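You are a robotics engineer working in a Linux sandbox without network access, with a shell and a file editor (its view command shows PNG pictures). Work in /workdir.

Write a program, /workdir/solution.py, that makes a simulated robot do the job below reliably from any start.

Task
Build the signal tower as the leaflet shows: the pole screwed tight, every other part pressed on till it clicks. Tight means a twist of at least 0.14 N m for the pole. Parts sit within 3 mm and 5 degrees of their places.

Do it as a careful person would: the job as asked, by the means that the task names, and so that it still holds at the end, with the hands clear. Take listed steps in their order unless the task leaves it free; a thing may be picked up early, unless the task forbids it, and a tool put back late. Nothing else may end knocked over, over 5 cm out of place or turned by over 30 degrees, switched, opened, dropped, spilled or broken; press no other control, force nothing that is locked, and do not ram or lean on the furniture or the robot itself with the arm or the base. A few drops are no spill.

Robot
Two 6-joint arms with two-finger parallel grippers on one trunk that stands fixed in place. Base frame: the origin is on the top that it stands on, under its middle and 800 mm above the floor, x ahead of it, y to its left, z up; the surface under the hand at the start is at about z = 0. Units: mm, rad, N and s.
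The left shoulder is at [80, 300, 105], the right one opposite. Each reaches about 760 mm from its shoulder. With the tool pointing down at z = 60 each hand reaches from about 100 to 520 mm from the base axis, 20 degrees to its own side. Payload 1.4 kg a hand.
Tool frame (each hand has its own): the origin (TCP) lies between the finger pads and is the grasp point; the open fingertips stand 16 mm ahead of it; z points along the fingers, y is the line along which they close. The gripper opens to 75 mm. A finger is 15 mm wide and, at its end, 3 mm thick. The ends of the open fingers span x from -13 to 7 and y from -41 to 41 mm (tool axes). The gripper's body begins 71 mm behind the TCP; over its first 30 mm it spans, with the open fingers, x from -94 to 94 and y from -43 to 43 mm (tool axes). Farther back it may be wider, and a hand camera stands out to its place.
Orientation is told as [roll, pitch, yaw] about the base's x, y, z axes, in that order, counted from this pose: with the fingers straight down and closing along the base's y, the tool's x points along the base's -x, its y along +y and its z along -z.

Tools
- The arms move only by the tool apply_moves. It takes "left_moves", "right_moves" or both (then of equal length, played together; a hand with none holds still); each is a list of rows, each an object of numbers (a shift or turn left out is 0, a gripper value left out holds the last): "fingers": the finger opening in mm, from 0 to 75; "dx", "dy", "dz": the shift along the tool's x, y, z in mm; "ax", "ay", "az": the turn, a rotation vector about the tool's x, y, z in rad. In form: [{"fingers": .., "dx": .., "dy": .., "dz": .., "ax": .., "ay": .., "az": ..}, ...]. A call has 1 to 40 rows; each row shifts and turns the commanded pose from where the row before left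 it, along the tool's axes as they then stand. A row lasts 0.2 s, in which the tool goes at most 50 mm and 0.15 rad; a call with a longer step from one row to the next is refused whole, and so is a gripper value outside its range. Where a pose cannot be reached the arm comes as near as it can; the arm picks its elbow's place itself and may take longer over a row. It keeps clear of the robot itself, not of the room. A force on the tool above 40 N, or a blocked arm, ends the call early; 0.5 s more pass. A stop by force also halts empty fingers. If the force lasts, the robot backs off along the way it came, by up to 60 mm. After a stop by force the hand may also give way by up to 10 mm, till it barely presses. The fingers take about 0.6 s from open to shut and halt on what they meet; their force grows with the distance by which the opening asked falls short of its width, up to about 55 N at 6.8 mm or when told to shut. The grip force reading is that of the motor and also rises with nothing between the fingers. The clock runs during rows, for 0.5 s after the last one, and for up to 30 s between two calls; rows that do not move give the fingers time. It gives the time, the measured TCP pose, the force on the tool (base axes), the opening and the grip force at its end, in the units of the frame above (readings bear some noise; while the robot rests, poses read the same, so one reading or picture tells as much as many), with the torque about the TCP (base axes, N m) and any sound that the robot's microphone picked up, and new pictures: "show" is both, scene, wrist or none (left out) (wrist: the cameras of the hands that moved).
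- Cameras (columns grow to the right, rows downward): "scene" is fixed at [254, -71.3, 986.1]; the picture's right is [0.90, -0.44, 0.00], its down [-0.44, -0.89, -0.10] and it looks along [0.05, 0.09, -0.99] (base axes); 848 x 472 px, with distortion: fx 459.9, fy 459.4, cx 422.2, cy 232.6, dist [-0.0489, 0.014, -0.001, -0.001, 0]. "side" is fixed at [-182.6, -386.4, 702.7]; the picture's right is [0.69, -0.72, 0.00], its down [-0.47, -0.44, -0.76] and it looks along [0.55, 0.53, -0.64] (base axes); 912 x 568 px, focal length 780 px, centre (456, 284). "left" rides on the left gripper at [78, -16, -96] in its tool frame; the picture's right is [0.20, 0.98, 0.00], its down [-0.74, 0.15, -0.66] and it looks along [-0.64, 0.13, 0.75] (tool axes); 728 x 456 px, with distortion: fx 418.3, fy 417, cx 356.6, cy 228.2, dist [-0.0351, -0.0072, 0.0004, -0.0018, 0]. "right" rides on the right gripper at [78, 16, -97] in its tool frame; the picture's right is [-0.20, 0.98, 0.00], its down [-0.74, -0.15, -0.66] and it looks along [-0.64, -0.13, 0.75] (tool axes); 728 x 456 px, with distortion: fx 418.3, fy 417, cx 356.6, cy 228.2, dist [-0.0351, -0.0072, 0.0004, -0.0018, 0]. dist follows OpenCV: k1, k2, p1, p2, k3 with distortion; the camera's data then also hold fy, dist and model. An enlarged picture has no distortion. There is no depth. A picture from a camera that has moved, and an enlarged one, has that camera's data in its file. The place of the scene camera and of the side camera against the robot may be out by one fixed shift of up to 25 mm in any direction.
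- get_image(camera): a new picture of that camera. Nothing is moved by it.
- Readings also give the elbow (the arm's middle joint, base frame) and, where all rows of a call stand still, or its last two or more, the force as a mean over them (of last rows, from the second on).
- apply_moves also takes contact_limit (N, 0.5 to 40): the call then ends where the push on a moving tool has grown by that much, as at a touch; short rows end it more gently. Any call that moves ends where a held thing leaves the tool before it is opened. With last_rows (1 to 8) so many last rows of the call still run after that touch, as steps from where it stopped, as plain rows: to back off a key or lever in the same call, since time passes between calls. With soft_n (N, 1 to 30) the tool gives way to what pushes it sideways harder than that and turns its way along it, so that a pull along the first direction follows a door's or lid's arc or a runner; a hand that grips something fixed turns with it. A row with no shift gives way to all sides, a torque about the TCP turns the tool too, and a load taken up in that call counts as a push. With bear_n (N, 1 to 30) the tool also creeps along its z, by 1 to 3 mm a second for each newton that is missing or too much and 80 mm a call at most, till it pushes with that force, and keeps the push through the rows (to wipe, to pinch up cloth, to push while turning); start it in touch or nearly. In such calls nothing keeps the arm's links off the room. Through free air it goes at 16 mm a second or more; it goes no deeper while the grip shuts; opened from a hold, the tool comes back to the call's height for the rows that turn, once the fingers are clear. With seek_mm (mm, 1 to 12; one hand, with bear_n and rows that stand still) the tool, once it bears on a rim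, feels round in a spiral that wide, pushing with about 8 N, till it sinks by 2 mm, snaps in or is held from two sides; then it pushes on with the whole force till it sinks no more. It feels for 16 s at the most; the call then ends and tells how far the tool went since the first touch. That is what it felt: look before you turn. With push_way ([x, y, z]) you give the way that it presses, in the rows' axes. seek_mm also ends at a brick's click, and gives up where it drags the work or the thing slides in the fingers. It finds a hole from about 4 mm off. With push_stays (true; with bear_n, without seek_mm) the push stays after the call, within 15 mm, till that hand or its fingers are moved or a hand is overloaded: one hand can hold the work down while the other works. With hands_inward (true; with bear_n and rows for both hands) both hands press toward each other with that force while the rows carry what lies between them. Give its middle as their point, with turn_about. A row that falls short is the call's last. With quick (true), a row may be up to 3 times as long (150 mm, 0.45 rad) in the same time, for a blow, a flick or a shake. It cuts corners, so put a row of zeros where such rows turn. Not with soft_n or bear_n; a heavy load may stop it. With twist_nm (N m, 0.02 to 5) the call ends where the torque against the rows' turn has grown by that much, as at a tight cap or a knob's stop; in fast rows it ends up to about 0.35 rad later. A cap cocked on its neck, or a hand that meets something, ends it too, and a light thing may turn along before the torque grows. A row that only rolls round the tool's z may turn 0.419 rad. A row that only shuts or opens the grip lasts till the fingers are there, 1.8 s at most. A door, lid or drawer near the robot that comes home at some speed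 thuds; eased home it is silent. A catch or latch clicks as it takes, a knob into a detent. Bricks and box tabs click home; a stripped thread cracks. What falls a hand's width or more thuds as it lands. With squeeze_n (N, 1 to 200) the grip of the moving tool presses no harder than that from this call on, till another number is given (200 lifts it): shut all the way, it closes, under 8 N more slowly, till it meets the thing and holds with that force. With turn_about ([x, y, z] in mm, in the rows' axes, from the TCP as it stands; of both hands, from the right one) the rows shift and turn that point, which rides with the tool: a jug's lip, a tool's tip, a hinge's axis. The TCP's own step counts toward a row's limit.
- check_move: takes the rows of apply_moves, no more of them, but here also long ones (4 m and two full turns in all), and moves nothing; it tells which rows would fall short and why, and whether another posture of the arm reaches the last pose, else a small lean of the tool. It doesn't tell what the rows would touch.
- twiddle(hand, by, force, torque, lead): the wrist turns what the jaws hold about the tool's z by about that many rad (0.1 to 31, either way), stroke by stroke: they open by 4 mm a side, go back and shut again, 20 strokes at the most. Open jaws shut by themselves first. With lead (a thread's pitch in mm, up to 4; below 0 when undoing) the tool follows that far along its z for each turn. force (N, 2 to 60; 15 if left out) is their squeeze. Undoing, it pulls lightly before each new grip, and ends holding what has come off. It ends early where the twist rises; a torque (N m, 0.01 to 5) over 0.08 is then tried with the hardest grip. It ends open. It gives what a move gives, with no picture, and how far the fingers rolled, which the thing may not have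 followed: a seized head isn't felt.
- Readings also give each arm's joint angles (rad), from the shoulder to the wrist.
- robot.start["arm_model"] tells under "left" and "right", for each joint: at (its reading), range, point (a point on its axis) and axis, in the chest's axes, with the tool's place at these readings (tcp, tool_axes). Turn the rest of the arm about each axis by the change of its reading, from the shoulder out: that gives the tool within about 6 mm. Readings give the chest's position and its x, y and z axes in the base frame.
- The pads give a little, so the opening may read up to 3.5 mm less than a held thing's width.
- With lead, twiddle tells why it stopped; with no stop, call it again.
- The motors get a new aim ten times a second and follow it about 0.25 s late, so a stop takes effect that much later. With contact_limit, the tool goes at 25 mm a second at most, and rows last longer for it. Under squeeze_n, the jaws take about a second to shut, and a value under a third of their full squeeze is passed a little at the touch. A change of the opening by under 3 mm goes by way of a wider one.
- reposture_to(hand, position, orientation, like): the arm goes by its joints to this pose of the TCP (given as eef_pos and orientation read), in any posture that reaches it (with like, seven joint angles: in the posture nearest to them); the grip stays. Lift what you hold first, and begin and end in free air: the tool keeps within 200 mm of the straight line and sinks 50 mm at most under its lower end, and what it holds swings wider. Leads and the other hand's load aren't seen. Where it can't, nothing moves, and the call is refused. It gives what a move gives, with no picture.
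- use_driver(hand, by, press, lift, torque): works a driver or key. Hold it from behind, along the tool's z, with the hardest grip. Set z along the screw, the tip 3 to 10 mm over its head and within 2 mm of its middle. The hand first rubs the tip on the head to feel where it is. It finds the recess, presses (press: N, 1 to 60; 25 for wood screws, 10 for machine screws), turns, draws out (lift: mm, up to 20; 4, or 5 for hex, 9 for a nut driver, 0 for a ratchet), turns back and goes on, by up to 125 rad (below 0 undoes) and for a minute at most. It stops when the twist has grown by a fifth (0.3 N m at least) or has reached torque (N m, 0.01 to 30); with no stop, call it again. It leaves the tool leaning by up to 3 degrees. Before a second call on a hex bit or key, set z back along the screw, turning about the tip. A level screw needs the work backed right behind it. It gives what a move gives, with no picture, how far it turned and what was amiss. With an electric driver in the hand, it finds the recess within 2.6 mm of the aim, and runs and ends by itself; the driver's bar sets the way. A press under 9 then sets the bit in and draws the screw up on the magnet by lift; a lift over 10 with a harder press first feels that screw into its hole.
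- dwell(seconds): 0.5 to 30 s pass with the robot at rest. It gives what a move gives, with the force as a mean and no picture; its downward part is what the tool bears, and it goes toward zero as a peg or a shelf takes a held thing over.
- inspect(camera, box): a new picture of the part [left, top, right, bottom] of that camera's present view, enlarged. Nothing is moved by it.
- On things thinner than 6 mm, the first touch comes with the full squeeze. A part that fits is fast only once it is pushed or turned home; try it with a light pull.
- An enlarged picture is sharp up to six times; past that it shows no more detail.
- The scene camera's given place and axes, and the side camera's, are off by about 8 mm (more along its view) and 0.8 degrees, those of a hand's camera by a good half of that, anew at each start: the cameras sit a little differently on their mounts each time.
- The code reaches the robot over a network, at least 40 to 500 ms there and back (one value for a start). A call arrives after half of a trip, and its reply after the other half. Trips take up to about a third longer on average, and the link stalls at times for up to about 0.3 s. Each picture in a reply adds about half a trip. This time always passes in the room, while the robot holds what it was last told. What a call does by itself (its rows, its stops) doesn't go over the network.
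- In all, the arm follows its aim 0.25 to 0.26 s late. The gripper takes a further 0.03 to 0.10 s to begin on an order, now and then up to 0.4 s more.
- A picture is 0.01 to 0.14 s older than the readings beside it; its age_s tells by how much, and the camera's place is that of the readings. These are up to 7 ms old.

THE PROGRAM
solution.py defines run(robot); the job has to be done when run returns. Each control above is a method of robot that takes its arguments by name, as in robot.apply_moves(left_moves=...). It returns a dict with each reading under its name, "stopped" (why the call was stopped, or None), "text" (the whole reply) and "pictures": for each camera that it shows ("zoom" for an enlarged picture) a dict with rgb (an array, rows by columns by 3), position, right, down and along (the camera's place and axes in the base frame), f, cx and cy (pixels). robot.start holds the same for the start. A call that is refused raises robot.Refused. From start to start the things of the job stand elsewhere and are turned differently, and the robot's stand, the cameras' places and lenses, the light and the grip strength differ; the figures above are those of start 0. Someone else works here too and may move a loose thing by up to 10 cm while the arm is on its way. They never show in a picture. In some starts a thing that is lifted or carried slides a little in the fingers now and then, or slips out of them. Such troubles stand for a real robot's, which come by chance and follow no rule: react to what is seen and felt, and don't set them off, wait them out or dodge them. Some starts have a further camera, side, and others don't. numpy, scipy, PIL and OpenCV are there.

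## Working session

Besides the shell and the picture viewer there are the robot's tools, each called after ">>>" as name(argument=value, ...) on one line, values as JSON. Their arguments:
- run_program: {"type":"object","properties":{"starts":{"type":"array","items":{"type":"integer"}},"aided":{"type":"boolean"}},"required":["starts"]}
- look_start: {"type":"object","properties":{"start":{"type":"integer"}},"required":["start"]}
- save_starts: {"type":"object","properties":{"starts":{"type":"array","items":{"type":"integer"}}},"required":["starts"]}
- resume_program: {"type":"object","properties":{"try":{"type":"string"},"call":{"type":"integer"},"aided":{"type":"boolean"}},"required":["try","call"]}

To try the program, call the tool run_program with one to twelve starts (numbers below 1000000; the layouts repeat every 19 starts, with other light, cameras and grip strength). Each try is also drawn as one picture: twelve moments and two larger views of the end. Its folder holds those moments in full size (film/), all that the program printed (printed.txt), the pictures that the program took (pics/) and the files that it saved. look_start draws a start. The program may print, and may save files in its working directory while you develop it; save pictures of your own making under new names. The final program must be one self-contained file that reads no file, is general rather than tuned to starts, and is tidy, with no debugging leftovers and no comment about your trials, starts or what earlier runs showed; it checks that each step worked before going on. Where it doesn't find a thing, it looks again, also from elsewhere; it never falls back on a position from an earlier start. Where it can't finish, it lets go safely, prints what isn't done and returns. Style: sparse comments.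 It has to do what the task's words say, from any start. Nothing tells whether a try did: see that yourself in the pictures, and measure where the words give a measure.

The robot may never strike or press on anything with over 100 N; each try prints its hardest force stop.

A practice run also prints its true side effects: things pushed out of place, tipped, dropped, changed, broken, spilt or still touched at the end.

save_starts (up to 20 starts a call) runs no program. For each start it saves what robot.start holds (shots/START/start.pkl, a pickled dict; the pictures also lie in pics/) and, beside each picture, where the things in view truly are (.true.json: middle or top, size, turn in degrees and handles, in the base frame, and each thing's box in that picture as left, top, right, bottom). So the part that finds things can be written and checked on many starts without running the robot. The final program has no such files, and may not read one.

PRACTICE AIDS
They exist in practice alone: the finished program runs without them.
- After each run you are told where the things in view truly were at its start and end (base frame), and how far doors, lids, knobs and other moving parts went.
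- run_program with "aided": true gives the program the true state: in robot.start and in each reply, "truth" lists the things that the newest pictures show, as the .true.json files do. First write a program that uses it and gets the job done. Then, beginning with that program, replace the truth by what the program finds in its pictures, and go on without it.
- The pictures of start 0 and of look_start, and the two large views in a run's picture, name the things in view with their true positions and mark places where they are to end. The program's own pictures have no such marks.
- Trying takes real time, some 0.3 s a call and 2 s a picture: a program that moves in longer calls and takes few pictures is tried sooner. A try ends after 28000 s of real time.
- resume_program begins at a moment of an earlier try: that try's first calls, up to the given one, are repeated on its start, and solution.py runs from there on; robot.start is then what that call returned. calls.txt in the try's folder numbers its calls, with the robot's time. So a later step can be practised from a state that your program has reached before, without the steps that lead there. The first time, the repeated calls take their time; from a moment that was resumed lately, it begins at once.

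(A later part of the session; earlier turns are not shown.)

```bash
cd /workdir && sed -n 1290,1720p solution.py
```

```text
class Builder:
    def __init__(self, robot):
        self.robot = robot
        self.arms = [Arm(robot, "left"), Arm(robot, "right")]
        self.world = World(self.arms)
        self.on_tower, self.upset, self.turned, self.mountings = False, False, 0., 0
        self.setbacks, self.tried_grasps, self.tried_sights, self.tried_lookouts = 0, [], [], []

    def go(self, arm, q, fingers=None):
        """To a posture through free air, with the other arm out of the way."""
        self.make_way(arm)
        arm.play(route(self.world, arm, q), fingers)
        arm.synchronise()

    def make_way(self, for_arm=None):
        """Parks the other arm, or both; the higher one goes first."""
        for arm in sorted(self.arms, key=lambda arm: -arm.pose()[0][2]):
            if arm is not for_arm and not arm.is_parked():
                arm.play(route(self.world, arm, arm.parked + arm.offsets))
                arm.synchronise()

    def survey(self):
        self.make_way()
        self.world.update(top_view(self.robot), [part for part in STACK if part not in self.world.built])
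        if BASE not in self.world.leads:
            raise Setback("the foot is not in sight")

    # ------------------------------------------------------------ calibration

    def calibrate(self):
        """Both hands look at the foot from many sides; that shows how their true poses differ from the read ones."""
        world = self.world
        self.survey()
        before = world.leads[BASE][1].p
        sightings, tips = zip(*map(self.tour, self.arms))
        foot, miss = calibrate(self.arms, sum(sightings, []), tips)
        self.survey()
        if miss > 7 or length(world.leads[BASE][1].p - before) > 4:
            for arm in self.arms:
                arm.adjust(0 * ARM_SPREAD)
            raise Setback("the foot was moved")
        world.foot = foot
        world.register(before, foot)

    def tour(self, arm, count=7):
        """Gives an arm's sightings of the foot, and where its camera sees the fingertips."""
        foot = Pose(self.world.foot, UP)
        postures, sights = viewpoints(self.world, arm, foot.at(10), (250, 310, 380))
        postures = postures[sights[:, 2] < -.5]
        if len(postures) < 2 * count:
            raise Setback("the foot can't be looked at")
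        spread = postures * [3, 2, 2, 1.5, 1.3, .7]
        chosen = [self.setbacks * 7 % len(spread) if self.setbacks else length(spread - spread.mean(0)).argmin()]
        while len(chosen) < count + 4:
            chosen.append(length(spread[:, None] - spread[chosen]).min(1).argmax())
        sightings, views = [], []
        while chosen and len(sightings) < count:
            self.go(arm, postures[chosen.pop(abs(postures[chosen[:count - len(sightings)]] - arm.q).max(1).argmin())], 75)
            views.append(arm.look())
            score, pose = refind(views[-1], BASE, foot, 85, (-20, -10, 0, 10, 20), reach=4)
            if score > .4:
                view = arm.look(pose.at(10), 72)
                screws = find_screws(view, fit(view, FOOT, pose))
                sightings += [(arm, arm.read, *screws)] if screws else []
        if len(sightings) < count - 2:
            raise Setback("the foot is not where it was")
        return sightings, find_tips(views, *arm.mount, 75.)

    # ------------------------------------------------------------ finding and taking a part

    def look_around_tower(self, arm, at=None, half=None, without=None):
        """A picture in which the parts of the tower, all but one, are known to hide what is behind them."""
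        view = arm.look(at, half)
        view.blockers += [solid(part.shape, self.world.seat(part)) for part in self.world.built[1:] if part is not without]
        return view

    def inspect(self, part, guess):
        """Looks at a part closely, from up to three sides. Gives its pose, or None if it isn't there."""
        shape, views, poses = part.shape, [], []
        for _ in range(3):
            middle, options, too_axial = guess.at(shape.height / 2), [], .3 if abs(guess.axis[2]) < .5 else .78
            for arm in self.arms:
                q, sight = viewpoints(self.world, arm, middle, (190, 230, 290), part)
                cost = (2 * abs(sight[:, 2] + .78) + 4 * ramp(abs(sight @ guess.axis), too_axial, 1)
                        + length(arm.pose(q)[0] - middle) / 100 + .3 * length(q[:, 4:]) + .5 * length(q - arm.q)
                        + sum(5 * ramp(sight @ other, .75, 1) for other in self.tried_sights[-4:]))
                options += [(c, arm, posture) for c, posture in zip(cost, q)]
            if not options:
                return None
            _, arm, q = min(options, key=FIRST)
            self.go(arm, q, 75)
            view = self.look_around_tower(arm, middle, shape.radius + 40, part)
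            views.append(view)
            self.tried_sights.append(unit(middle - view.t))
            poses += search_close(view, part, guess)
            ranked = [(score + .03 * pose.axis[2], pose) for score, pose in (compare(views, part, p) for p in poses)]
            best, guess = max(ranked, key=FIRST)
            rival = max([score for score, pose in ranked if degrees_between(pose.axis, guess.axis) > 12], default=0)
            if best < .35:
                return None
            if best > .78 - .08 * len(views) and best - rival > .07 and abs(self.tried_sights[-1] @ guess.axis) < .9:
                break
        return guess if best > .45 else None

    def sweep(self, part):
        """Looks over the table with the hands' cameras, first where the tower hides it from above."""
        world, half = self.world, part.shape.height / 2
        everywhere = np.transpose(grid((400., 220.), (500, 280, 60, -160, -380), [0]))
        for spot in [world.foot + [20, 90, 0], world.foot + [20, -90, 0], *everywhere]:
            options = [(sight[2] + .1 * length(q - arm.q), arm, q) for arm in self.arms
                       for q, sight in zip(*viewpoints(world, arm, spot, (300, 380)))]
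            if options:
                _, arm, q = min(options, key=FIRST)
                self.go(arm, q, 75)
                for score, guess in search_all(self.look_around_tower(arm), part, thorough=True)[:1]:
                    pose = score > .35 and world.gap(guess.at(half), part) > -10 and self.inspect(part, guess)
                    if pose:
                        return pose

    def locate(self, part):
        world, half = self.world, part.shape.height / 2
        if self.on_tower:
            self.on_tower = False
            pose = self.inspect(part, Pose(world.seat(part).at(4), UP))
            if pose:
                return pose
        _, lead = world.leads.get(part, (0, None))
        pose = lead and self.inspect(part, Pose(world.real(lead.p), lead.axis))
        if pose:
            world.confirm(part, pose)
            return pose
        world.leads.pop(part, None)
        world.misses.append((part, lead.at(half) if lead else np.zeros(3)))
        pose = sum(missed is part for missed, _ in world.misses) % 3 == 0 and self.sweep(part)
        if not pose:
            raise Setback("it is not in sight")
        return pose

    def can_grasp(self, arm, q, opening):
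        """Asks the robot about a grasp, with some play toward the arm's base, and about the lift after it."""
        p, R = arm.pose(q)
        before, *others = arm.joints(p + np.array([-BACK_OFF * R[:, 2], 0 * p, 5 * unit(arm.chain.base - p), 30 * UP]), R)
        self.make_way(arm)
        arm.grip = opening
        return arm.allows(route(self.world, arm, before) + [q for q in others if arm.room(q) > 0])

    def approach(self, arm, part, pose, q):
        """Stops short of a grasp and gives the part's pose as seen from there."""
        shape, (p, R) = part.shape, arm.pose(q)
        self.go(arm, arm.joints(p - BACK_OFF * R[:, 2], R))
        view = arm.look(pose.at(shape.height / 2), shape.height / 2 + shape.radius + 8)
        score, found = refind(view, part, pose, 10, prior=pose, spread=(4, 4, 2), tilt_spread=2.)
        if score < .68:
            other_score, other = refind(view, part, pose, 16, (-8, 0, 8), tip=True,
                                        prior=pose, spread=(8, 8, 8), tilt_spread=10.)
            if other_score > score + .03:
                score, found = other_score, other
        if score < .45 or likeness(view, part, found) < .3:
            raise Setback("it is no longer there")
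        return found

    def pick(self, arm, part, found, hold, R):
        p = found.p - R @ hold.p
        arm.glide(p - 25 * R[:, 2], R, 3., step=12.)
        if arm.glide(p, R, 2.) > 6 or (p - arm.pose()[0]) @ R[:, 2] > 3.5:
            raise Setback("the fingers met something")
        arm.fingers(0, squeeze_n=200)
        arm.fingers(0)
        if not arm.grips(span(part, hold)):
            raise Setback("the grasp missed")
        arm.held = part, found.within(*arm.pose())
        self.world.leads.pop(part, None)
        self.back_off(arm)
        self.check_hold(arm)

    def check_hold(self, arm):
        """Measures how the part sits in the fingers now."""
        (part, hold), (p, R), opening = arm.held, arm.pose(), arm.opening
        shape, half = part.shape, part.shape.height / 2
        if not arm.grips(span(part, hold)):
            raise Setback("it slipped out")
        if endwise(hold):
            return
        view = arm.look(p + R @ hold.at(half), half + shape.radius + 12)
        view.t, view.R, view.blockers = (view.t - p) @ R, R.T @ view.R, [lambda X: in_fingers(X, opening, 1.)]
        arm.held = part, find_hold(view, part, hold)

    def let_go(self, arm):
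        arm.fingers(wide(*arm.held))
        arm.held = None
        self.back_off(arm)

    def back_off(self, arm):
        """Up with a load, else back along the fingers; failing that, any other way between them."""
        p, R = arm.pose()
        ways = R @ np.array([[0, 0, -1], [0, 0, -.5], [-.5, 0, -.6], [.5, 0, -.6]]).T
        for shift in [40 * UP] * bool(arm.held) + [*BACK_OFF * ways.T, 40 * UP]:
            way = arm.led(p + shift, R, 12.)
            if arm.room(way).min() > -.02 and arm.allows(way):
                return arm.glide(p + shift, R, step=12.)

    def put_down(self, arm, poses):
        part, hold = arm.held
        cost, q, pose = min(((*best_grasps(self.world, arm, part, pose, hold), pose) for pose in poses), key=FIRST)
        if cost[0] > HOPELESS:
            raise Setback("there is no place to put it down")
        p, R = arm.pose(q[0])
        self.go(arm, arm.joints(p + 30 * UP, R))
        arm.glide(p - UP, R, step=4.)
        self.let_go(arm)
        return pose

    def fetch(self, part):
        """Takes a part so that it can go on the tower, if need be by putting it down the right way round first."""
        self.survey()
        pose, self.mountings = self.locate(part), 0
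        for _ in range(10):
            arm, hold, q, staging = plan_grasp(self.world, self.arms, part, pose, self.tried_grasps)
            self.tried_grasps.append(q)
            if not self.can_grasp(arm, q, wide(part, hold)):
                self.tried_grasps.append(q)
                continue
            planned, pose = pose, self.approach(arm, part, pose, q)
            if degrees_between(planned.axis, pose.axis) > 6:
                self.tried_grasps.pop()
                continue
            R = turn_between(planned.axis, pose.axis) @ arm.pose(q)[1]
            if not arm.allows(arm.led(pose.p - R @ hold.p, R, 12.)):
                continue
            self.pick(arm, part, pose, hold, R)
            self.tried_grasps.pop()
            if staging is None:
                return arm
            self.tried_sights = []
            pose = self.inspect(part, self.put_down(arm, [staging]))
            if pose is None:
                raise Setback("it rolled away")
        raise Setback("it can't be turned the right way round")

    # ------------------------------------------------------------ putting a part on

    def sight_tower(self, arm, p, R):
        """From near a tool pose: measures where the tower stands, by its topmost wide part. Gives how far off that was."""
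        world = self.world
        anchor = [part for part in world.built if part.shape.radius > 20][-1]
        seat = world.seat(anchor)
        self.go(arm, lookout(world, arm, p, R, anchor, self.tried_lookouts))
        self.tried_lookouts.append(arm.pose()[0])
        if arm.held:
            self.check_hold(arm)
        view = arm.look(seat.at(anchor.shape.height / 2), anchor.shape.radius + 25)
        view.blockers += in_the_way(world, arm, arm.q, anchor)
        score, pose = find_seated(view, anchor, seat)
        if score < .45:
            raise Setback("the tower is not where it was")
        off = pose.at(anchor.shape.height / 2) - seat.at(anchor.shape.height / 2)
        world.foot = world.foot + off * [1, 1, 0]
        if arm.pose()[0][2] < p[2] - 12:
            self.go(arm, arm.joints(p, R))
        return off

    def mount(self, arm):
        """Sets the held part on the tower and presses until it clicks; the pole is only set on its stud."""
        world, (part, hold) = self.world, arm.held
        cost, q = mounting_costs(world, arm, part, hold, 5.)
        if cost[0] > HOPELESS / 2:
            self.mountings = 0
            raise Setback("it sits badly in the fingers")
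        self.on_tower, self.mountings = True, self.mountings + 1
        (p, R), rise = arm.pose(q[0]), rise_over_tower(world, part)
        off = self.sight_tower(arm, p + (rise + 20) * UP, R)
        hold, rest, (nearer, higher) = arm.held[1], POLE_UNSCREWED * (part.shape is POLE), SIGHT_BIAS[part.shape]
        R = turn_between(R @ hold.axis, UP) @ R
        p = world.seat(part).at(rest + off[2] / 2 + higher) - R @ hold.p + nearer * heading(bearing(R @ arm.mount[0]))
        arm.latched = False
        arm.glide(p + (rise - rest + 12) * UP, R, 3., step=12.)
        try:
            self.feel_home(arm, part, p, R, rise_over_tower(world, part, LAMP) - rest)
        except Setback:
            if not arm.latched:
                raise
        world.built.append(part)
        arm.play([arm.q])
        self.let_go(arm)
        if not (self.stands(part, rest, arm) and (arm.latched or part.shape is POLE)):
            world.built.pop()
            raise Setback("it came off again")
        self.on_tower, self.turned = False, 0.

    def feel_home(self, arm, part, p, R, entry):
        """Lowers the part to the tool pose p, R. If it lands on the rim, entry mm higher, it hops to a spot nearby."""
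        for hop in HOPS @ about(2, bearing(np.cross(R[:, 1], UP))).T:
            arm.glide(p + hop + (entry + 4) * UP, R)
            arm.glide(p + hop, R, step=4.)
            for force in PRESSES:
                if arm.latched:
                    return
                here = arm.pose()[0]
                arm.play([arm.loaded(arm.joints(np.r_[here[:2], p[2]], R), self.world.seat(part).p, -force * UP)], step=12.)
                height = arm.pose()[0][2] - p[2]
                if arm.latched or (part.shape is POLE and abs(height) < entry / 2):
                    return
                if not -6 < height < entry + 7:
                    raise Setback("it stops at a wrong height")
                if force == PRESSES[0]:
                    hardest = np.interp(height - entry / 2, [0, 2], [PRESSES[-1], 0]) * (part.shape is not POLE)
                if force >= hardest:
                    break
        raise Setback("it doesn't go in")

    def stands(self, part, rest, arm=None):
        """Whether a part is seen on the tower; an arm that has just let it go looks first."""
        half, seat = part.shape.height / 2, Pose(self.world.seat(part).at(rest), UP)
        view = arm and arm.look(seat.at(half), half + part.shape.radius + 5)
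        if view and refind(view, part, seat, 4, prior=seat, spread=(3, 3, 3), tilt_spread=1.5)[0] > .5:
            return True
        pose = self.inspect(part, seat)
        return pose is not None and length(pose.at(half) - seat.at(half)) < 12 and pose.tilt < 10

    def stroke(self, arm, way, at):
        """Goes round the pole from way[at] to the first posture, grips, and turns. Gives where it ended, and the twists."""
        arm.play(way[at::-1])
        arm.synchronise()
        arm.glide(*arm.pose(way[0]), 2.)
        arm.fingers(0, squeeze_n=34 if self.turned < 4 * 360 else 50)
        arm.fingers(0)
        if not arm.grips(2 * POLE.radius):
            raise Setback("the fingers missed the pole")
        pressing, twists = [arm.loaded(q, self.world.seat(STACK[0]).p, -4 * UP) for q in way], []
        for at in range(2, len(way), 2):
            arm.play(pressing[at - 1:at + 1])
            twists.append(arm.reply[arm.name + "_moment"][2])
            if tight(twists):
                break
        arm.play([arm.q])
        arm.fingers(AROUND_POLE)
        return at, twists

    def screw(self):
        """Turns the pole stroke by stroke. The squeeze is such that the fingers slip before the thread could strip."""
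        world, pole = self.world, STACK[0]
        if self.setbacks and pole in world.built:
            self.survey()
            if not self.stands(pole, POLE_UNSCREWED / 2):
                world.built.remove(pole)
        self.add(pole)
        arm, p, R = plan_strokes(world, self.arms, Pose(world.seat(pole).at(POLE_UNSCREWED / 2), UP))
        at = middle = len(p) // 2
        arm.grip = AROUND_POLE
        p = p + self.sight_tower(arm, p[at] - BACK_OFF * R[at, :, 2], R[at]) * [1, 1, 0]
        arm.glide(p[at] - BACK_OFF * R[at, :, 2], R[at], step=12.)
        arm.glide(p[at], R[at], 2.)
        way, twists, limit = arm.joints(p, R), [], self.turned + 5 * 360
        while not tight(twists) and self.turned < limit:
            at, twists = self.stroke(arm, way, at)
            self.turned += at * STROKE_STEP
        crossed = self.turned < 1.5 * 360
        while crossed and self.turned > -90:
            back, _ = self.stroke(arm, way[::-1], len(way) - 1 - at)
            at, self.turned = len(way) - 1 - back, self.turned - back * STROKE_STEP
        arm.play(way[np.linspace(at, middle, abs(at - middle) + 1).round().astype(int)])
        self.back_off(arm)
        if crossed or not tight(twists):
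            raise Setback("the thread has not caught")

    # ------------------------------------------------------------ the whole job

    def recover(self):
        """After a setback: opens hands that hold nothing, and brings the arms into free air."""
        for arm in self.arms:
            if arm.held:
                arm.fingers(0)
                if arm.held[0] in self.world.built or not arm.grips(span(*arm.held)):
                    arm.held = None
            if not arm.is_parked():
                if not arm.held:
                    arm.fingers(min(75, max(arm.grip, arm.opening + 15)))
                self.back_off(arm)

    def empty_hands(self):
        for arm in self.arms:
            if arm.held:
                self.put_down(arm, stagings(self.world, arm.held[0]))
                self.on_tower = False

    def add(self, part):
        """A part that is still in hand gets a second try; after that it is put down and taken anew."""
        if part not in self.world.built:
            if self.mountings != 1:
                self.empty_hands()
            self.mount(next((arm for arm in self.arms if arm.held), None) or self.fetch(part))

    def stand_clear(self):
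        self.empty_hands()
        self.make_way()

    def persist(self, name, step, tries):
        self.tried_grasps, self.tried_sights, self.tried_lookouts = [], [], []
        for self.setbacks in range(tries):
            try:
                if self.upset:
                    self.upset = False
                    self.recover()
                step()
                return True
            except Exception as setback:
                print(f"{name}: {setback}")
                self.upset = True
        return False

    def build(self):
        steps = [("finding the foot", self.calibrate, 4)]
        steps += [(f"putting on the {part.name}", lambda part=part: self.add(part), 10) for part in STACK]
        steps.insert(2, ("screwing the pole tight", self.screw, 6))
        while steps and self.persist(*steps[0]):
            steps.pop(0)
        self.persist("standing clear", self.stand_clear, 3)
        print("Not done: " + ", ".join(name for name, _, _ in steps) if steps else "The tower is built.")


def tight(twists):
    """The twist readings bear the joints' friction, so it takes several high ones in a row."""
    high = [twist > TIGHT_TWIST for twist in twists[-3:]]
    return high == [True] * 3 or (high[-2:] == [True] * 2 and twists[-1] > 1.35 * TIGHT_TWIST)


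def run(robot):
    Builder(robot).build()
```

>>> run_program(starts=[114,115,116,117,118,129,130,131,132,123])

```text
start 114: the program ran to its end; ended at 1588 s after 767 calls; force stops 0; side effects: none; picture: runs/034_start114/film.png
truly, at the start (base frame, mm): tower foot middle [422.0, 96.0, 17.0], turned 156.0 degrees; pole middle [354.0, 350.0, 31.0], turned 30.0 degrees; terminal unit middle [384.0, 261.0, 31.0], turned 152.0 degrees; green plug-in lamp middle [511.0, 297.0, 16.0], turned -23.0 degrees; green lens middle [264.0, -108.0, 36.0], turned -26.0 degrees; yellow plug-in lamp middle [208.0, 257.0, 16.0], turned 136.0 degrees; yellow lens middle [288.0, -199.0, 36.0], turned 37.0 degrees; red plug-in lamp middle [300.0, 199.0, 28.0], turned -123.0 degrees; red lens middle [400.0, -50.0, 24.0], turned 45.0 degrees; top cover middle [252.0, 327.0, 21.0], turned -19.0 degrees; clear spacer middle [390.0, -295.0, 16.0], turned -90.0 degrees; clear spacer middle [390.0, -295.0, 9.0], turned -90.0 degrees; white diode module middle [390.0, -351.0, 25.0], turned -90.0 degrees; resistor module middle [363.0, -323.0, 10.0], turned 0.0 degrees; lamp board middle [360.0, 266.0, 12.0], turned -90.0 degrees; power lead middle [355.0, -250.0, 10.0]
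truly, at the end (base frame, mm): tower foot middle [483.0, 47.0, 17.0], turned 122.0 degrees; pole middle [483.0, 47.0, 54.0], turned -43.0 degrees; terminal unit middle [483.0, 47.0, 92.0], turned 89.0 degrees; green plug-in lamp middle [483.0, 47.0, 118.0], turned -87.0 degrees; green lens middle [483.0, 47.0, 130.0], turned 70.0 degrees; yellow plug-in lamp middle [483.0, 47.0, 160.0], turned 14.0 degrees; yellow lens middle [483.0, 47.0, 172.0], turned 72.0 degrees; red plug-in lamp middle [483.0, 47.0, 203.0], turned -115.0 degrees; red lens middle [483.0, 47.0, 214.0], turned 64.0 degrees; top cover middle [483.0, 47.0, 241.0], turned -7.0 degrees; fan switch module middle [251.0, 590.0, 16.0], turned -90.0 degrees; speed knob middle [251.0, 534.0, 25.0], turned to -0.0 degrees (shut 0.0, open 180.0); speed control module middle [251.0, 534.0, 10.0], turned -90.0 degrees; battery block middle [279.0, 632.0, 16.0], turned -90.0 degrees; three-stud link middle [307.0, 590.0, 16.0], turned -90.0 degrees; three-stud link middle [279.0, 506.0, 16.0], turned 0.0 degrees
truly, parts that move: speed knob turns from 0 (shut) to 180 (open) degrees: -0 at the start, -0 to -0 on the way, -0 at the end; fan switch slides from 0 (shut) to 6 (open) mm: 0 at the start, 0 to 0 on the way, 0 at the end; fan turns from 0 (shut) to 360 (open) degrees: -0 at the start, -0 to -0 on the way, -0 at the end; slide switch slides from 0 (shut) to 6 (open) mm: 0 at the start, 0 to 0 on the way, 0 at the end
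putting on the green lens: stopped in row 10 (left hand): the held thing left the tool; the commanded pose is now the measured one
putting on the green lens: stopped in row 30 (right hand): the held thing left the tool; the commanded pose is now the measured one
putting on the green lens: stopped in row 26 (left hand): the held thing left the tool; the commanded pose is now the measured one
putting on the yellow lamp: the fingers met something
The tower is built.

start 115: the program ran to its end; ended at 1077 s after 541 calls; force stops 0; side effects: none; picture: runs/034_start115/film.png
truly, at the start (base frame, mm): tower foot middle [275.0, 13.0, 17.0], turned -90.0 degrees; pole middle [295.0, 275.0, 43.0], turned 170.0 degrees; terminal unit middle [314.0, 136.0, 26.0], turned 63.0 degrees; green plug-in lamp middle [383.0, 152.0, 28.0], turned 176.0 degrees; green lens middle [425.0, -5.0, 24.0], turned 72.0 degrees; yellow plug-in lamp middle [413.0, 277.0, 20.0], turned 87.0 degrees; yellow lens middle [179.0, -87.0, 24.0], turned 79.0 degrees; red plug-in lamp middle [403.0, 226.0, 20.0], turned -99.0 degrees; red lens middle [329.0, -94.0, 30.0], turned 150.0 degrees; top cover middle [233.0, 150.0, 17.0], turned 53.0 degrees; two-stud link middle [415.0, -340.0, 8.0], turned -34.0 degrees; two-stud link middle [442.0, -321.0, 7.0], turned 10.0 degrees; clear spacer middle [340.0, -345.0, 16.0], turned -90.0 degrees; power lead middle [305.0, -300.0, 10.0]; two-stud link middle [433.0, -385.0, 8.0], turned 178.0 degrees; white diode module middle [340.0, -401.0, 25.0], turned -90.0 degrees
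truly, at the end (base frame, mm): tower foot middle [275.0, 13.0, 17.0], turned -90.0 degrees; pole middle [275.0, 13.0, 54.0], turned 116.0 degrees; terminal unit middle [275.0, 13.0, 92.0], turned 62.0 degrees; green plug-in lamp middle [275.0, 13.0, 118.0], turned 148.0 degrees; green lens middle [275.0, 13.0, 130.0], turned 68.0 degrees; yellow plug-in lamp middle [275.0, 13.0, 160.0], turned -58.0 degrees; yellow lens middle [275.0, 13.0, 172.0], turned 96.0 degrees; red plug-in lamp middle [275.0, 13.0, 203.0], turned -90.0 degrees; red lens middle [275.0, 13.0, 214.0], turned 132.0 degrees; top cover middle [275.0, 13.0, 241.0], turned 65.0 degrees; fan switch middle [201.0, 543.0, 24.0], slid to 0.0 (shut 0.0, open 6.0); fan switch module middle [201.0, 540.0, 16.0], turned -90.0 degrees; battery block middle [229.0, 582.0, 16.0], turned -90.0 degrees; speed knob middle [201.0, 484.0, 25.0], turned to -0.0 degrees (shut 0.0, open 180.0); speed control module middle [201.0, 484.0, 10.0], turned -90.0 degrees; three-stud link middle [257.0, 540.0, 16.0], turned -90.0 degrees
truly, parts that move: fan turns from 0 (shut) to 360 (open) degrees: -0 at the start, -0 to -0 on the way, -0 at the end; speed knob turns from 0 (shut) to 180 (open) degrees: -0 at the start, -0 to -0 on the way, -0 at the end; fan switch slides from 0 (shut) to 6 (open) mm: 0 at the start, 0 to 0 on the way, 0 at the end; slide switch slides from 0 (shut) to 6 (open) mm: 0 at the start, 0 to 0 on the way, 0 at the end
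The tower is built.

start 116: the program ran to its end; ended at 979 s after 570 calls; force stops 0; side effects: none; picture: runs/034_start116/film.png
truly, at the start (base frame, mm): tower foot middle [449.0, 74.0, 17.0], turned -95.0 degrees; pole middle [231.0, 327.0, 43.0], turned -45.0 degrees; terminal unit middle [281.0, 208.0, 31.0], turned -176.0 degrees; green plug-in lamp middle [230.0, 230.0, 28.0], turned 39.0 degrees; green lens middle [438.0, -58.0, 31.0], turned -172.0 degrees; yellow plug-in lamp middle [385.0, 297.0, 28.0], turned 68.0 degrees; yellow lens middle [269.0, -113.0, 36.0], turned 23.0 degrees; red plug-in lamp middle [374.0, 204.0, 28.0], turned 43.0 degrees; red lens middle [256.0, 1.0, 24.0], turned 161.0 degrees; top cover middle [329.0, 307.0, 21.0], turned 19.0 degrees; clear spacer middle [390.0, -295.0, 16.0], turned -90.0 degrees; clear spacer middle [390.0, -295.0, 9.0], turned -90.0 degrees; white diode module middle [390.0, -351.0, 25.0], turned -90.0 degrees; resistor module middle [363.0, -323.0, 10.0], turned 0.0 degrees; power lead middle [355.0, -250.0, 10.0]; two-stud link middle [465.0, -290.0, 8.0], turned -34.0 degrees
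truly, at the end (base frame, mm): tower foot middle [449.0, 74.0, 17.0], turned -95.0 degrees; pole middle [449.0, 74.0, 54.0], turned -118.0 degrees; terminal unit middle [449.0, 74.0, 92.0], turned 177.0 degrees; green plug-in lamp middle [449.0, 74.0, 118.0], turned 10.0 degrees; green lens middle [449.0, 74.0, 130.0], turned 152.0 degrees; yellow plug-in lamp middle [449.0, 74.0, 160.0], turned 46.0 degrees; yellow lens middle [449.0, 74.0, 172.0], turned 56.0 degrees; red plug-in lamp middle [449.0, 74.0, 203.0], turned 26.0 degrees; red lens middle [449.0, 74.0, 214.0], turned -166.0 degrees; top cover middle [449.0, 74.0, 241.0], turned 34.0 degrees; fan switch module middle [251.0, 590.0, 16.0], turned -90.0 degrees; speed knob middle [251.0, 534.0, 25.0], turned to -0.0 degrees (shut 0.0, open 180.0); speed control module middle [251.0, 534.0, 10.0], turned -90.0 degrees; battery block middle [279.0, 632.0, 16.0], turned -90.0 degrees; three-stud link middle [307.0, 590.0, 16.0], turned -90.0 degrees; three-stud link middle [279.0, 506.0, 16.0], turned 0.0 degrees
truly, parts that move: fan turns from 0 (shut) to 360 (open) degrees: -0 at the start, -0 to -0 on the way, -0 at the end; speed knob turns from 0 (shut) to 180 (open) degrees: -0 at the start, -0 to -0 on the way, -0 at the end; fan switch slides from 0 (shut) to 6 (open) mm: 0 at the start, 0 to 0 on the way, 0 at the end; slide switch slides from 0 (shut) to 6 (open) mm: 0 at the start, 0 to 0 on the way, 0 at the end
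The tower is built.

start 117: the program ran to its end; ended at 1276 s after 605 calls; force stops 0; side effects: none; picture: runs/034_start117/film.png
truly, at the start (base frame, mm): tower foot middle [249.0, -2.0, 17.0], turned 102.0 degrees; pole middle [429.0, 153.0, 43.0], turned 153.0 degrees; terminal unit middle [298.0, 219.0, 31.0], turned 117.0 degrees; green plug-in lamp middle [239.0, 187.0, 28.0], turned 94.0 degrees; green lens middle [404.0, -90.0, 24.0], turned 127.0 degrees; yellow plug-in lamp middle [402.0, 271.0, 28.0], turned 40.0 degrees; yellow lens middle [429.0, 1.0, 24.0], turned 167.0 degrees; red plug-in lamp middle [281.0, 306.0, 8.0], turned 11.0 degrees; red lens middle [349.0, -221.0, 36.0], turned 20.0 degrees; top cover middle [325.0, 135.0, 21.0], turned 35.0 degrees; two-stud link middle [415.0, -340.0, 8.0], turned -34.0 degrees; two-stud link middle [442.0, -321.0, 7.0], turned 10.0 degrees; clear spacer middle [340.0, -345.0, 16.0], turned -90.0 degrees; clear spacer middle [340.0, -345.0, 9.0], turned -90.0 degrees; power lead middle [305.0, -300.0, 10.0]; two-stud link middle [433.0, -385.0, 8.0], turned 178.0 degrees
truly, at the end (base frame, mm): tower foot middle [250.0, -2.0, 17.0], turned 102.0 degrees; pole middle [250.0, -2.0, 54.0], turned 117.0 degrees; terminal unit middle [250.0, -2.0, 92.0], turned 84.0 degrees; green plug-in lamp middle [250.0, -2.0, 118.0], turned 85.0 degrees; green lens middle [250.0, -2.0, 130.0], turned 129.0 degrees; yellow plug-in lamp middle [250.0, -2.0, 160.0], turned -5.0 degrees; yellow lens middle [250.0, -2.0, 172.0], turned 153.0 degrees; red plug-in lamp middle [250.0, -2.0, 203.0], turned -166.0 degrees; red lens middle [250.0, -2.0, 214.0], turned -176.0 degrees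; top cover middle [250.0, -2.0, 241.0], turned -20.0 degrees; fan switch middle [201.0, 543.0, 24.0], slid to 0.0 (shut 0.0, open 6.0); fan switch module middle [201.0, 540.0, 16.0], turned -90.0 degrees; battery block middle [229.0, 582.0, 16.0], turned -90.0 degrees; speed knob middle [201.0, 484.0, 25.0], turned to -0.0 degrees (shut 0.0, open 180.0); speed control module middle [201.0, 484.0, 10.0], turned -90.0 degrees; three-stud link middle [257.0, 540.0, 16.0], turned -90.0 degrees
truly, parts that move: speed knob turns from 0 (shut) to 180 (open) degrees: -0 at the start, -0 to -0 on the way, -0 at the end; fan turns from 0 (shut) to 360 (open) degrees: -0 at the start, -0 to -0 on the way, -0 at the end; fan switch slides from 0 (shut) to 6 (open) mm: 0 at the start, 0 to 0 on the way, 0 at the end; slide switch slides from 0 (shut) to 6 (open) mm: 0 at the start, 0 to 0 on the way, 0 at the end; push button slides from 0 (shut) to 2 (open) mm: -0 at the start, -0 to -0 on the way, -0 at the end
putting on the red lens: stopped in row 8 (right hand): the held thing left the tool; the commanded pose is now the measured one
The tower is built.

start 118: the program ran to its end; ended at 1219 s after 602 calls; force stops 0; side effects: none; picture: runs/034_start118/film.png
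truly, at the start (base frame, mm): tower foot middle [359.0, 126.0, 17.0], turned -92.0 degrees; pole middle [471.0, 196.0, 13.0], turned -178.0 degrees; terminal unit middle [229.0, 377.0, 31.0], turned 115.0 degrees; green plug-in lamp middle [247.0, 232.0, 16.0], turned 79.0 degrees; green lens middle [481.0, 83.0, 24.0], turned -144.0 degrees; yellow plug-in lamp middle [468.0, 321.0, 28.0], turned -54.0 degrees; yellow lens middle [215.0, 74.0, 24.0], turned 25.0 degrees; red plug-in lamp middle [478.0, 375.0, 28.0], turned -166.0 degrees; red lens middle [436.0, 0.0, 30.0], turned -21.0 degrees; top cover middle [270.0, 286.0, 21.0], turned -90.0 degrees; white diode module middle [390.0, -301.0, 25.0], turned -90.0 degrees; two-stud link middle [390.0, -343.0, 16.0], turned -90.0 degrees; clear spacer middle [390.0, -245.0, 16.0], turned -90.0 degrees; resistor module middle [363.0, -273.0, 10.0], turned 0.0 degrees; lamp board middle [360.0, 316.0, 12.0], turned -90.0 degrees; clear spacer middle [390.0, -245.0, 9.0], turned -90.0 degrees
truly, at the end (base frame, mm): tower foot middle [319.0, 178.0, 17.0], turned -95.0 degrees; pole middle [319.0, 178.0, 54.0], turned 74.0 degrees; terminal unit middle [319.0, 178.0, 92.0], turned 55.0 degrees; green plug-in lamp middle [319.0, 178.0, 118.0], turned 164.0 degrees; green lens middle [319.0, 178.0, 130.0], turned -115.0 degrees; yellow plug-in lamp middle [319.0, 178.0, 160.0], turned -80.0 degrees; yellow lens middle [319.0, 178.0, 172.0], turned 60.0 degrees; red plug-in lamp middle [319.0, 178.0, 203.0], turned 158.0 degrees; red lens middle [319.0, 178.0, 214.0], turned -36.0 degrees; top cover middle [319.0, 178.0, 241.0], turned -70.0 degrees; speed knob middle [251.0, 584.0, 25.0], turned to -0.0 degrees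 (shut 0.0, open 180.0); fan switch module middle [251.0, 640.0, 16.0], turned -90.0 degrees; speed control module middle [251.0, 584.0, 10.0], turned -90.0 degrees; three-stud link middle [279.0, 556.0, 16.0], turned 0.0 degrees; battery block middle [279.0, 682.0, 16.0], turned -90.0 degrees; reed switch module middle [251.0, 472.0, 16.0], turned -90.0 degrees
truly, parts that move: speed knob turns from 0 (shut) to 180 (open) degrees: -0 at the start, -0 to -0 on the way, -0 at the end; fan switch slides from 0 (shut) to 6 (open) mm: 0 at the start, 0 to 0 on the way, 0 at the end; slide switch slides from 0 (shut) to 6 (open) mm: 0 at the start, 0 to 0 on the way, 0 at the end; fan turns from 0 (shut) to 360 (open) degrees: -0 at the start, -0 to -0 on the way, -0 at the end
putting on the pole: the tower is not where it was
putting on the pole: the tower is not where it was
The tower is built.

start 129: the program ran to its end; ended at 1280 s after 724 calls; force stops 0; side effects: none; picture: runs/034_start129/film.png
truly, at the start (base frame, mm): tower foot middle [383.0, 10.0, 17.0], turned -79.0 degrees; pole middle [303.0, 303.0, 13.0], turned -178.0 degrees; terminal unit middle [353.0, 148.0, 31.0], turned 16.0 degrees; green plug-in lamp middle [402.0, 216.0, 28.0], turned 146.0 degrees; green lens middle [361.0, -222.0, 36.0], turned 43.0 degrees; yellow plug-in lamp middle [497.0, 142.0, 28.0], turned -101.0 degrees; yellow lens middle [375.0, -128.0, 36.0], turned 8.0 degrees; red plug-in lamp middle [220.0, 239.0, 28.0], turned -27.0 degrees; red lens middle [229.0, 48.0, 24.0], turned -95.0 degrees; top cover middle [243.0, 157.0, 21.0], turned -16.0 degrees; clear spacer middle [390.0, -345.0, 16.0], turned -90.0 degrees; power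 lead middle [355.0, -300.0, 10.0]; clear spacer middle [390.0, -345.0, 9.0], turned -90.0 degrees; two-stud link middle [465.0, -340.0, 8.0], turned -34.0 degrees; resistor module middle [363.0, -373.0, 10.0], turned 0.0 degrees; white diode module middle [390.0, -401.0, 25.0], turned -90.0 degrees
truly, at the end (base frame, mm): tower foot middle [453.0, 4.0, 17.0], turned -84.0 degrees; pole middle [453.0, 4.0, 54.0], turned 126.0 degrees; terminal unit middle [453.0, 4.0, 92.0], turned 3.0 degrees; green plug-in lamp middle [453.0, 4.0, 118.0], turned 119.0 degrees; green lens middle [453.0, 4.0, 130.0], turned 44.0 degrees; yellow plug-in lamp middle [453.0, 4.0, 160.0], turned -122.0 degrees; yellow lens middle [453.0, 4.0, 172.0], turned 28.0 degrees; red plug-in lamp middle [453.0, 4.0, 203.0], turned -71.0 degrees; red lens middle [453.0, 4.0, 214.0], turned -118.0 degrees; top cover middle [453.0, 4.0, 241.0], turned 17.0 degrees; fan switch module middle [251.0, 540.0, 16.0], turned -90.0 degrees; fuse module middle [222.0, -429.0, 9.0], turned -90.0 degrees; battery block middle [279.0, 582.0, 16.0], turned -90.0 degrees; speed knob middle [251.0, 484.0, 25.0], turned to 0.0 degrees (shut 0.0, open 180.0); buzzer module middle [278.0, -457.0, 9.0], turned -180.0 degrees; speed control module middle [251.0, 484.0, 10.0], turned -90.0 degrees
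truly, parts that move: speed knob turns from 0 (shut) to 180 (open) degrees: -0 at the start, -0 to -0 on the way, 0 at the end; fan switch slides from 0 (shut) to 6 (open) mm: 0 at the start, 0 to 0 on the way, 0 at the end; fan turns from 0 (shut) to 360 (open) degrees: -0 at the start, -0 to -0 on the way, 0 at the end; slide switch slides from 0 (shut) to 6 (open) mm: 0 at the start, 0 to 0 on the way, 0 at the end
finding the foot: the foot was moved
The tower is built.

start 130: the program ran to its end; ended at 1265 s after 616 calls; force stops 0; side effects: none; picture: runs/034_start130/film.png
truly, at the start (base frame, mm): tower foot middle [227.0, 39.0, 17.0], turned -151.0 degrees; pole middle [139.0, 283.0, 12.0], turned -91.0 degrees; terminal unit middle [274.0, 297.0, 31.0], turned 160.0 degrees; green plug-in lamp middle [391.0, 351.0, 16.0], turned -99.0 degrees; green lens middle [307.0, -93.0, 36.0], turned 101.0 degrees; yellow plug-in lamp middle [423.0, 291.0, 28.0], turned 36.0 degrees; yellow lens middle [146.0, -220.0, 25.0], turned 126.0 degrees; red plug-in lamp middle [353.0, 225.0, 28.0], turned 175.0 degrees; red lens middle [451.0, -24.0, 25.0], turned -176.0 degrees; top cover middle [210.0, 224.0, 21.0], turned -89.0 degrees; two-stud link middle [415.0, -290.0, 8.0], turned -34.0 degrees; clear spacer middle [340.0, -295.0, 16.0], turned -90.0 degrees; two-stud link middle [442.0, -271.0, 7.0], turned 10.0 degrees; two-stud link middle [433.0, -335.0, 8.0], turned 178.0 degrees; white diode module middle [340.0, -351.0, 25.0], turned -90.0 degrees; lamp board middle [311.0, 254.0, 12.0], turned -89.0 degrees
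truly, at the end (base frame, mm): tower foot middle [227.0, 39.0, 17.0], turned -151.0 degrees; pole middle [227.0, 39.0, 54.0], turned -57.0 degrees; terminal unit middle [227.0, 39.0, 92.0], turned 110.0 degrees; green plug-in lamp middle [227.0, 39.0, 118.0], turned -149.0 degrees; green lens middle [227.0, 39.0, 130.0], turned 131.0 degrees; yellow plug-in lamp middle [227.0, 39.0, 160.0], turned -25.0 degrees; yellow lens middle [227.0, 39.0, 172.0], turned 84.0 degrees; red plug-in lamp middle [227.0, 39.0, 203.0], turned 138.0 degrees; red lens middle [227.0, 39.0, 214.0], turned 107.0 degrees; top cover middle [227.0, 39.0, 241.0], turned -167.0 degrees; fan switch middle [201.0, 593.0, 24.0], slid to 0.0 (shut 0.0, open 6.0); fan switch module middle [201.0, 590.0, 16.0], turned -90.0 degrees; speed knob middle [201.0, 534.0, 25.0], turned to -0.0 degrees (shut 0.0, open 180.0); battery block middle [229.0, 632.0, 16.0], turned -90.0 degrees; speed control module middle [201.0, 534.0, 10.0], turned -90.0 degrees; three-stud link middle [257.0, 590.0, 16.0], turned -90.0 degrees
truly, parts that move: speed knob turns from 0 (shut) to 180 (open) degrees: -0 at the start, -0 to -0 on the way, -0 at the end; fan switch slides from 0 (shut) to 6 (open) mm: 0 at the start, 0 to 0 on the way, 0 at the end; fan turns from 0 (shut) to 360 (open) degrees: -0 at the start, -0 to -0 on the way, -0 at the end; slide switch slides from 0 (shut) to 6 (open) mm: 0 at the start, 0 to 0 on the way, 0 at the end
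The tower is built.

start 131: the program ran to its end; ended at 1270 s after 558 calls; force stops 0; side effects: none; picture: runs/034_start131/film.png
truly, at the start (base frame, mm): tower foot middle [290.0, 28.0, 17.0], turned 14.0 degrees; pole middle [320.0, 262.0, 43.0], turned -66.0 degrees; terminal unit middle [238.0, 286.0, 28.0], turned -67.0 degrees; green plug-in lamp middle [186.0, 168.0, 28.0], turned -144.0 degrees; green lens middle [335.0, -124.0, 36.0], turned -43.0 degrees; yellow plug-in lamp middle [402.0, 222.0, 28.0], turned -87.0 degrees; yellow lens middle [163.0, -36.0, 24.0], turned 151.0 degrees; red plug-in lamp middle [468.0, 170.0, 8.0], turned 93.0 degrees; red lens middle [418.0, -84.0, 24.0], turned -157.0 degrees; top cover middle [307.0, 197.0, 21.0], turned -171.0 degrees; two-stud link middle [415.0, -340.0, 8.0], turned -34.0 degrees; two-stud link middle [442.0, -321.0, 7.0], turned 10.0 degrees; clear spacer middle [340.0, -345.0, 16.0], turned -90.0 degrees; clear spacer middle [340.0, -345.0, 9.0], turned -90.0 degrees; power lead middle [305.0, -300.0, 10.0]; two-stud link middle [433.0, -385.0, 8.0], turned 178.0 degrees
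truly, at the end (base frame, mm): tower foot middle [290.0, 28.0, 17.0], turned 14.0 degrees; pole middle [290.0, 28.0, 54.0], turned -114.0 degrees; terminal unit middle [290.0, 28.0, 92.0], turned 165.0 degrees; green plug-in lamp middle [290.0, 28.0, 118.0], turned -156.0 degrees; green lens middle [290.0, 28.0, 130.0], turned -47.0 degrees; yellow plug-in lamp middle [290.0, 28.0, 160.0], turned -118.0 degrees; yellow lens middle [290.0, 28.0, 172.0], turned 136.0 degrees; red plug-in lamp middle [290.0, 28.0, 203.0], turned 64.0 degrees; red lens middle [290.0, 28.0, 214.0], turned -123.0 degrees; top cover middle [290.0, 28.0, 241.0], turned 161.0 degrees; fan switch module middle [201.0, 540.0, 16.0], turned -90.0 degrees; battery block middle [229.0, 582.0, 16.0], turned -90.0 degrees; speed knob middle [201.0, 484.0, 25.0], turned to -0.0 degrees (shut 0.0, open 180.0); speed control module middle [201.0, 484.0, 10.0], turned -90.0 degrees; three-stud link middle [257.0, 540.0, 16.0], turned -90.0 degrees; three-stud link middle [229.0, 456.0, 16.0], turned 0.0 degrees
truly, parts that move: fan turns from 0 (shut) to 360 (open) degrees: -0 at the start, -0 to -0 on the way, -0 at the end; speed knob turns from 0 (shut) to 180 (open) degrees: -0 at the start, -0 to -0 on the way, -0 at the end; fan switch slides from 0 (shut) to 6 (open) mm: 0 at the start, 0 to 0 on the way, 0 at the end
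The tower is built.

start 132: the program ran to its end; ended at 1242 s after 610 calls; force stops 0; side effects: none; picture: runs/034_start132/film.png
truly, at the start (base frame, mm): tower foot middle [254.0, 109.0, 17.0], turned -100.0 degrees; pole middle [398.0, 388.0, 31.0], turned -104.0 degrees; terminal unit middle [380.0, 252.0, 31.0], turned 43.0 degrees; green plug-in lamp middle [142.0, 218.0, 9.0], turned 153.0 degrees; green lens middle [212.0, -16.0, 30.0], turned -53.0 degrees; yellow plug-in lamp middle [392.0, 344.0, 28.0], turned 130.0 degrees; yellow lens middle [356.0, -149.0, 36.0], turned -130.0 degrees; red plug-in lamp middle [500.0, 328.0, 16.0], turned 109.0 degrees; red lens middle [447.0, -35.0, 36.0], turned -36.0 degrees; top cover middle [275.0, 335.0, 22.0], turned 77.0 degrees; white diode module middle [390.0, -301.0, 25.0], turned -90.0 degrees; two-stud link middle [390.0, -343.0, 16.0], turned -90.0 degrees; clear spacer middle [390.0, -245.0, 16.0], turned -90.0 degrees; resistor module middle [363.0, -273.0, 10.0], turned 0.0 degrees; lamp board middle [347.0, 307.0, 12.0], turned -94.0 degrees; clear spacer middle [390.0, -245.0, 9.0], turned -90.0 degrees
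truly, at the end (base frame, mm): tower foot middle [254.0, 109.0, 17.0], turned -100.0 degrees; pole middle [254.0, 109.0, 54.0], turned 153.0 degrees; terminal unit middle [254.0, 109.0, 92.0], turned 9.0 degrees; green plug-in lamp middle [254.0, 109.0, 118.0], turned -63.0 degrees; green lens middle [254.0, 109.0, 130.0], turned -25.0 degrees; yellow plug-in lamp middle [254.0, 109.0, 160.0], turned 77.0 degrees; yellow lens middle [254.0, 109.0, 172.0], turned -111.0 degrees; red plug-in lamp middle [254.0, 109.0, 203.0], turned 70.0 degrees; red lens middle [254.0, 109.0, 214.0], turned -47.0 degrees; top cover middle [254.0, 109.0, 241.0], turned 63.0 degrees; speed knob middle [251.0, 584.0, 25.0], turned to -0.0 degrees (shut 0.0, open 180.0); fan switch module middle [251.0, 640.0, 16.0], turned -90.0 degrees; speed control module middle [251.0, 584.0, 10.0], turned -90.0 degrees; three-stud link middle [279.0, 556.0, 16.0], turned 0.0 degrees; battery block middle [279.0, 682.0, 16.0], turned -90.0 degrees; reed switch module middle [251.0, 472.0, 16.0], turned -90.0 degrees
truly, parts that move: speed knob turns from 0 (shut) to 180 (open) degrees: -0 at the start, -0 to -0 on the way, -0 at the end; fan switch slides from 0 (shut) to 6 (open) mm: 0 at the start, 0 to 0 on the way, 0 at the end; fan turns from 0 (shut) to 360 (open) degrees: -0 at the start, -0 to -0 on the way, -0 at the end; slide switch slides from 0 (shut) to 6 (open) mm: 0 at the start, 0 to 0 on the way, 0 at the end
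putting on the green lamp: it is no longer there
The tower is built.

start 123: the program ran to its end; ended at 1280 s after 598 calls; force stops 0; side effects: none; picture: runs/034_start123/film.png
truly, at the start (base frame, mm): tower foot middle [273.0, 16.0, 17.0], turned -138.0 degrees; pole middle [171.0, 171.0, 13.0], turned -94.0 degrees; terminal unit middle [373.0, 166.0, 31.0], turned 57.0 degrees; green plug-in lamp middle [545.0, 256.0, 8.0], turned 70.0 degrees; green lens middle [477.0, -229.0, 36.0], turned -17.0 degrees; yellow plug-in lamp middle [453.0, 318.0, 9.0], turned -171.0 degrees; yellow lens middle [186.0, -122.0, 25.0], turned -124.0 degrees; red plug-in lamp middle [276.0, 135.0, 16.0], turned -113.0 degrees; red lens middle [456.0, -89.0, 30.0], turned -153.0 degrees; top cover middle [267.0, 253.0, 22.0], turned -80.0 degrees; clear spacer middle [390.0, -345.0, 16.0], turned -90.0 degrees; power lead middle [355.0, -300.0, 10.0]; clear spacer middle [390.0, -345.0, 9.0], turned -90.0 degrees; two-stud link middle [465.0, -340.0, 8.0], turned -34.0 degrees; resistor module middle [363.0, -373.0, 10.0], turned 0.0 degrees; lamp board middle [365.0, 212.0, 12.0], turned -94.0 degrees
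truly, at the end (base frame, mm): tower foot middle [273.0, 16.0, 17.0], turned -138.0 degrees; pole middle [273.0, 16.0, 54.0], turned 131.0 degrees; terminal unit middle [273.0, 16.0, 92.0], turned 22.0 degrees; green plug-in lamp middle [273.0, 16.0, 118.0], turned 143.0 degrees; green lens middle [273.0, 16.0, 130.0], turned 39.0 degrees; yellow plug-in lamp middle [273.0, 16.0, 160.0], turned 57.0 degrees; yellow lens middle [273.0, 16.0, 172.0], turned -143.0 degrees; red plug-in lamp middle [273.0, 16.0, 203.0], turned -104.0 degrees; red lens middle [273.0, 16.0, 214.0], turned -125.0 degrees; top cover middle [273.0, 16.0, 241.0], turned -95.0 degrees; fan switch module middle [251.0, 540.0, 16.0], turned -90.0 degrees; battery block middle [279.0, 582.0, 16.0], turned -90.0 degrees; speed knob middle [251.0, 484.0, 25.0], turned to -0.0 degrees (shut 0.0, open 180.0); fuse module middle [222.0, -429.0, 9.0], turned -90.0 degrees; speed control module middle [251.0, 484.0, 10.0], turned -90.0 degrees; buzzer module middle [278.0, -457.0, 9.0], turned -180.0 degrees
truly, parts that move: speed knob turns from 0 (shut) to 180 (open) degrees: -0 at the start, -0 to -0 on the way, -0 at the end; fan switch slides from 0 (shut) to 6 (open) mm: 0 at the start, 0 to 0 on the way, 0 at the end; fan turns from 0 (shut) to 360 (open) degrees: -0 at the start, -0 to -0 on the way, -0 at the end; slide switch slides from 0 (shut) to 6 (open) mm: 0 at the start, 0 to 0 on the way, 0 at the end
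The tower is built.
```

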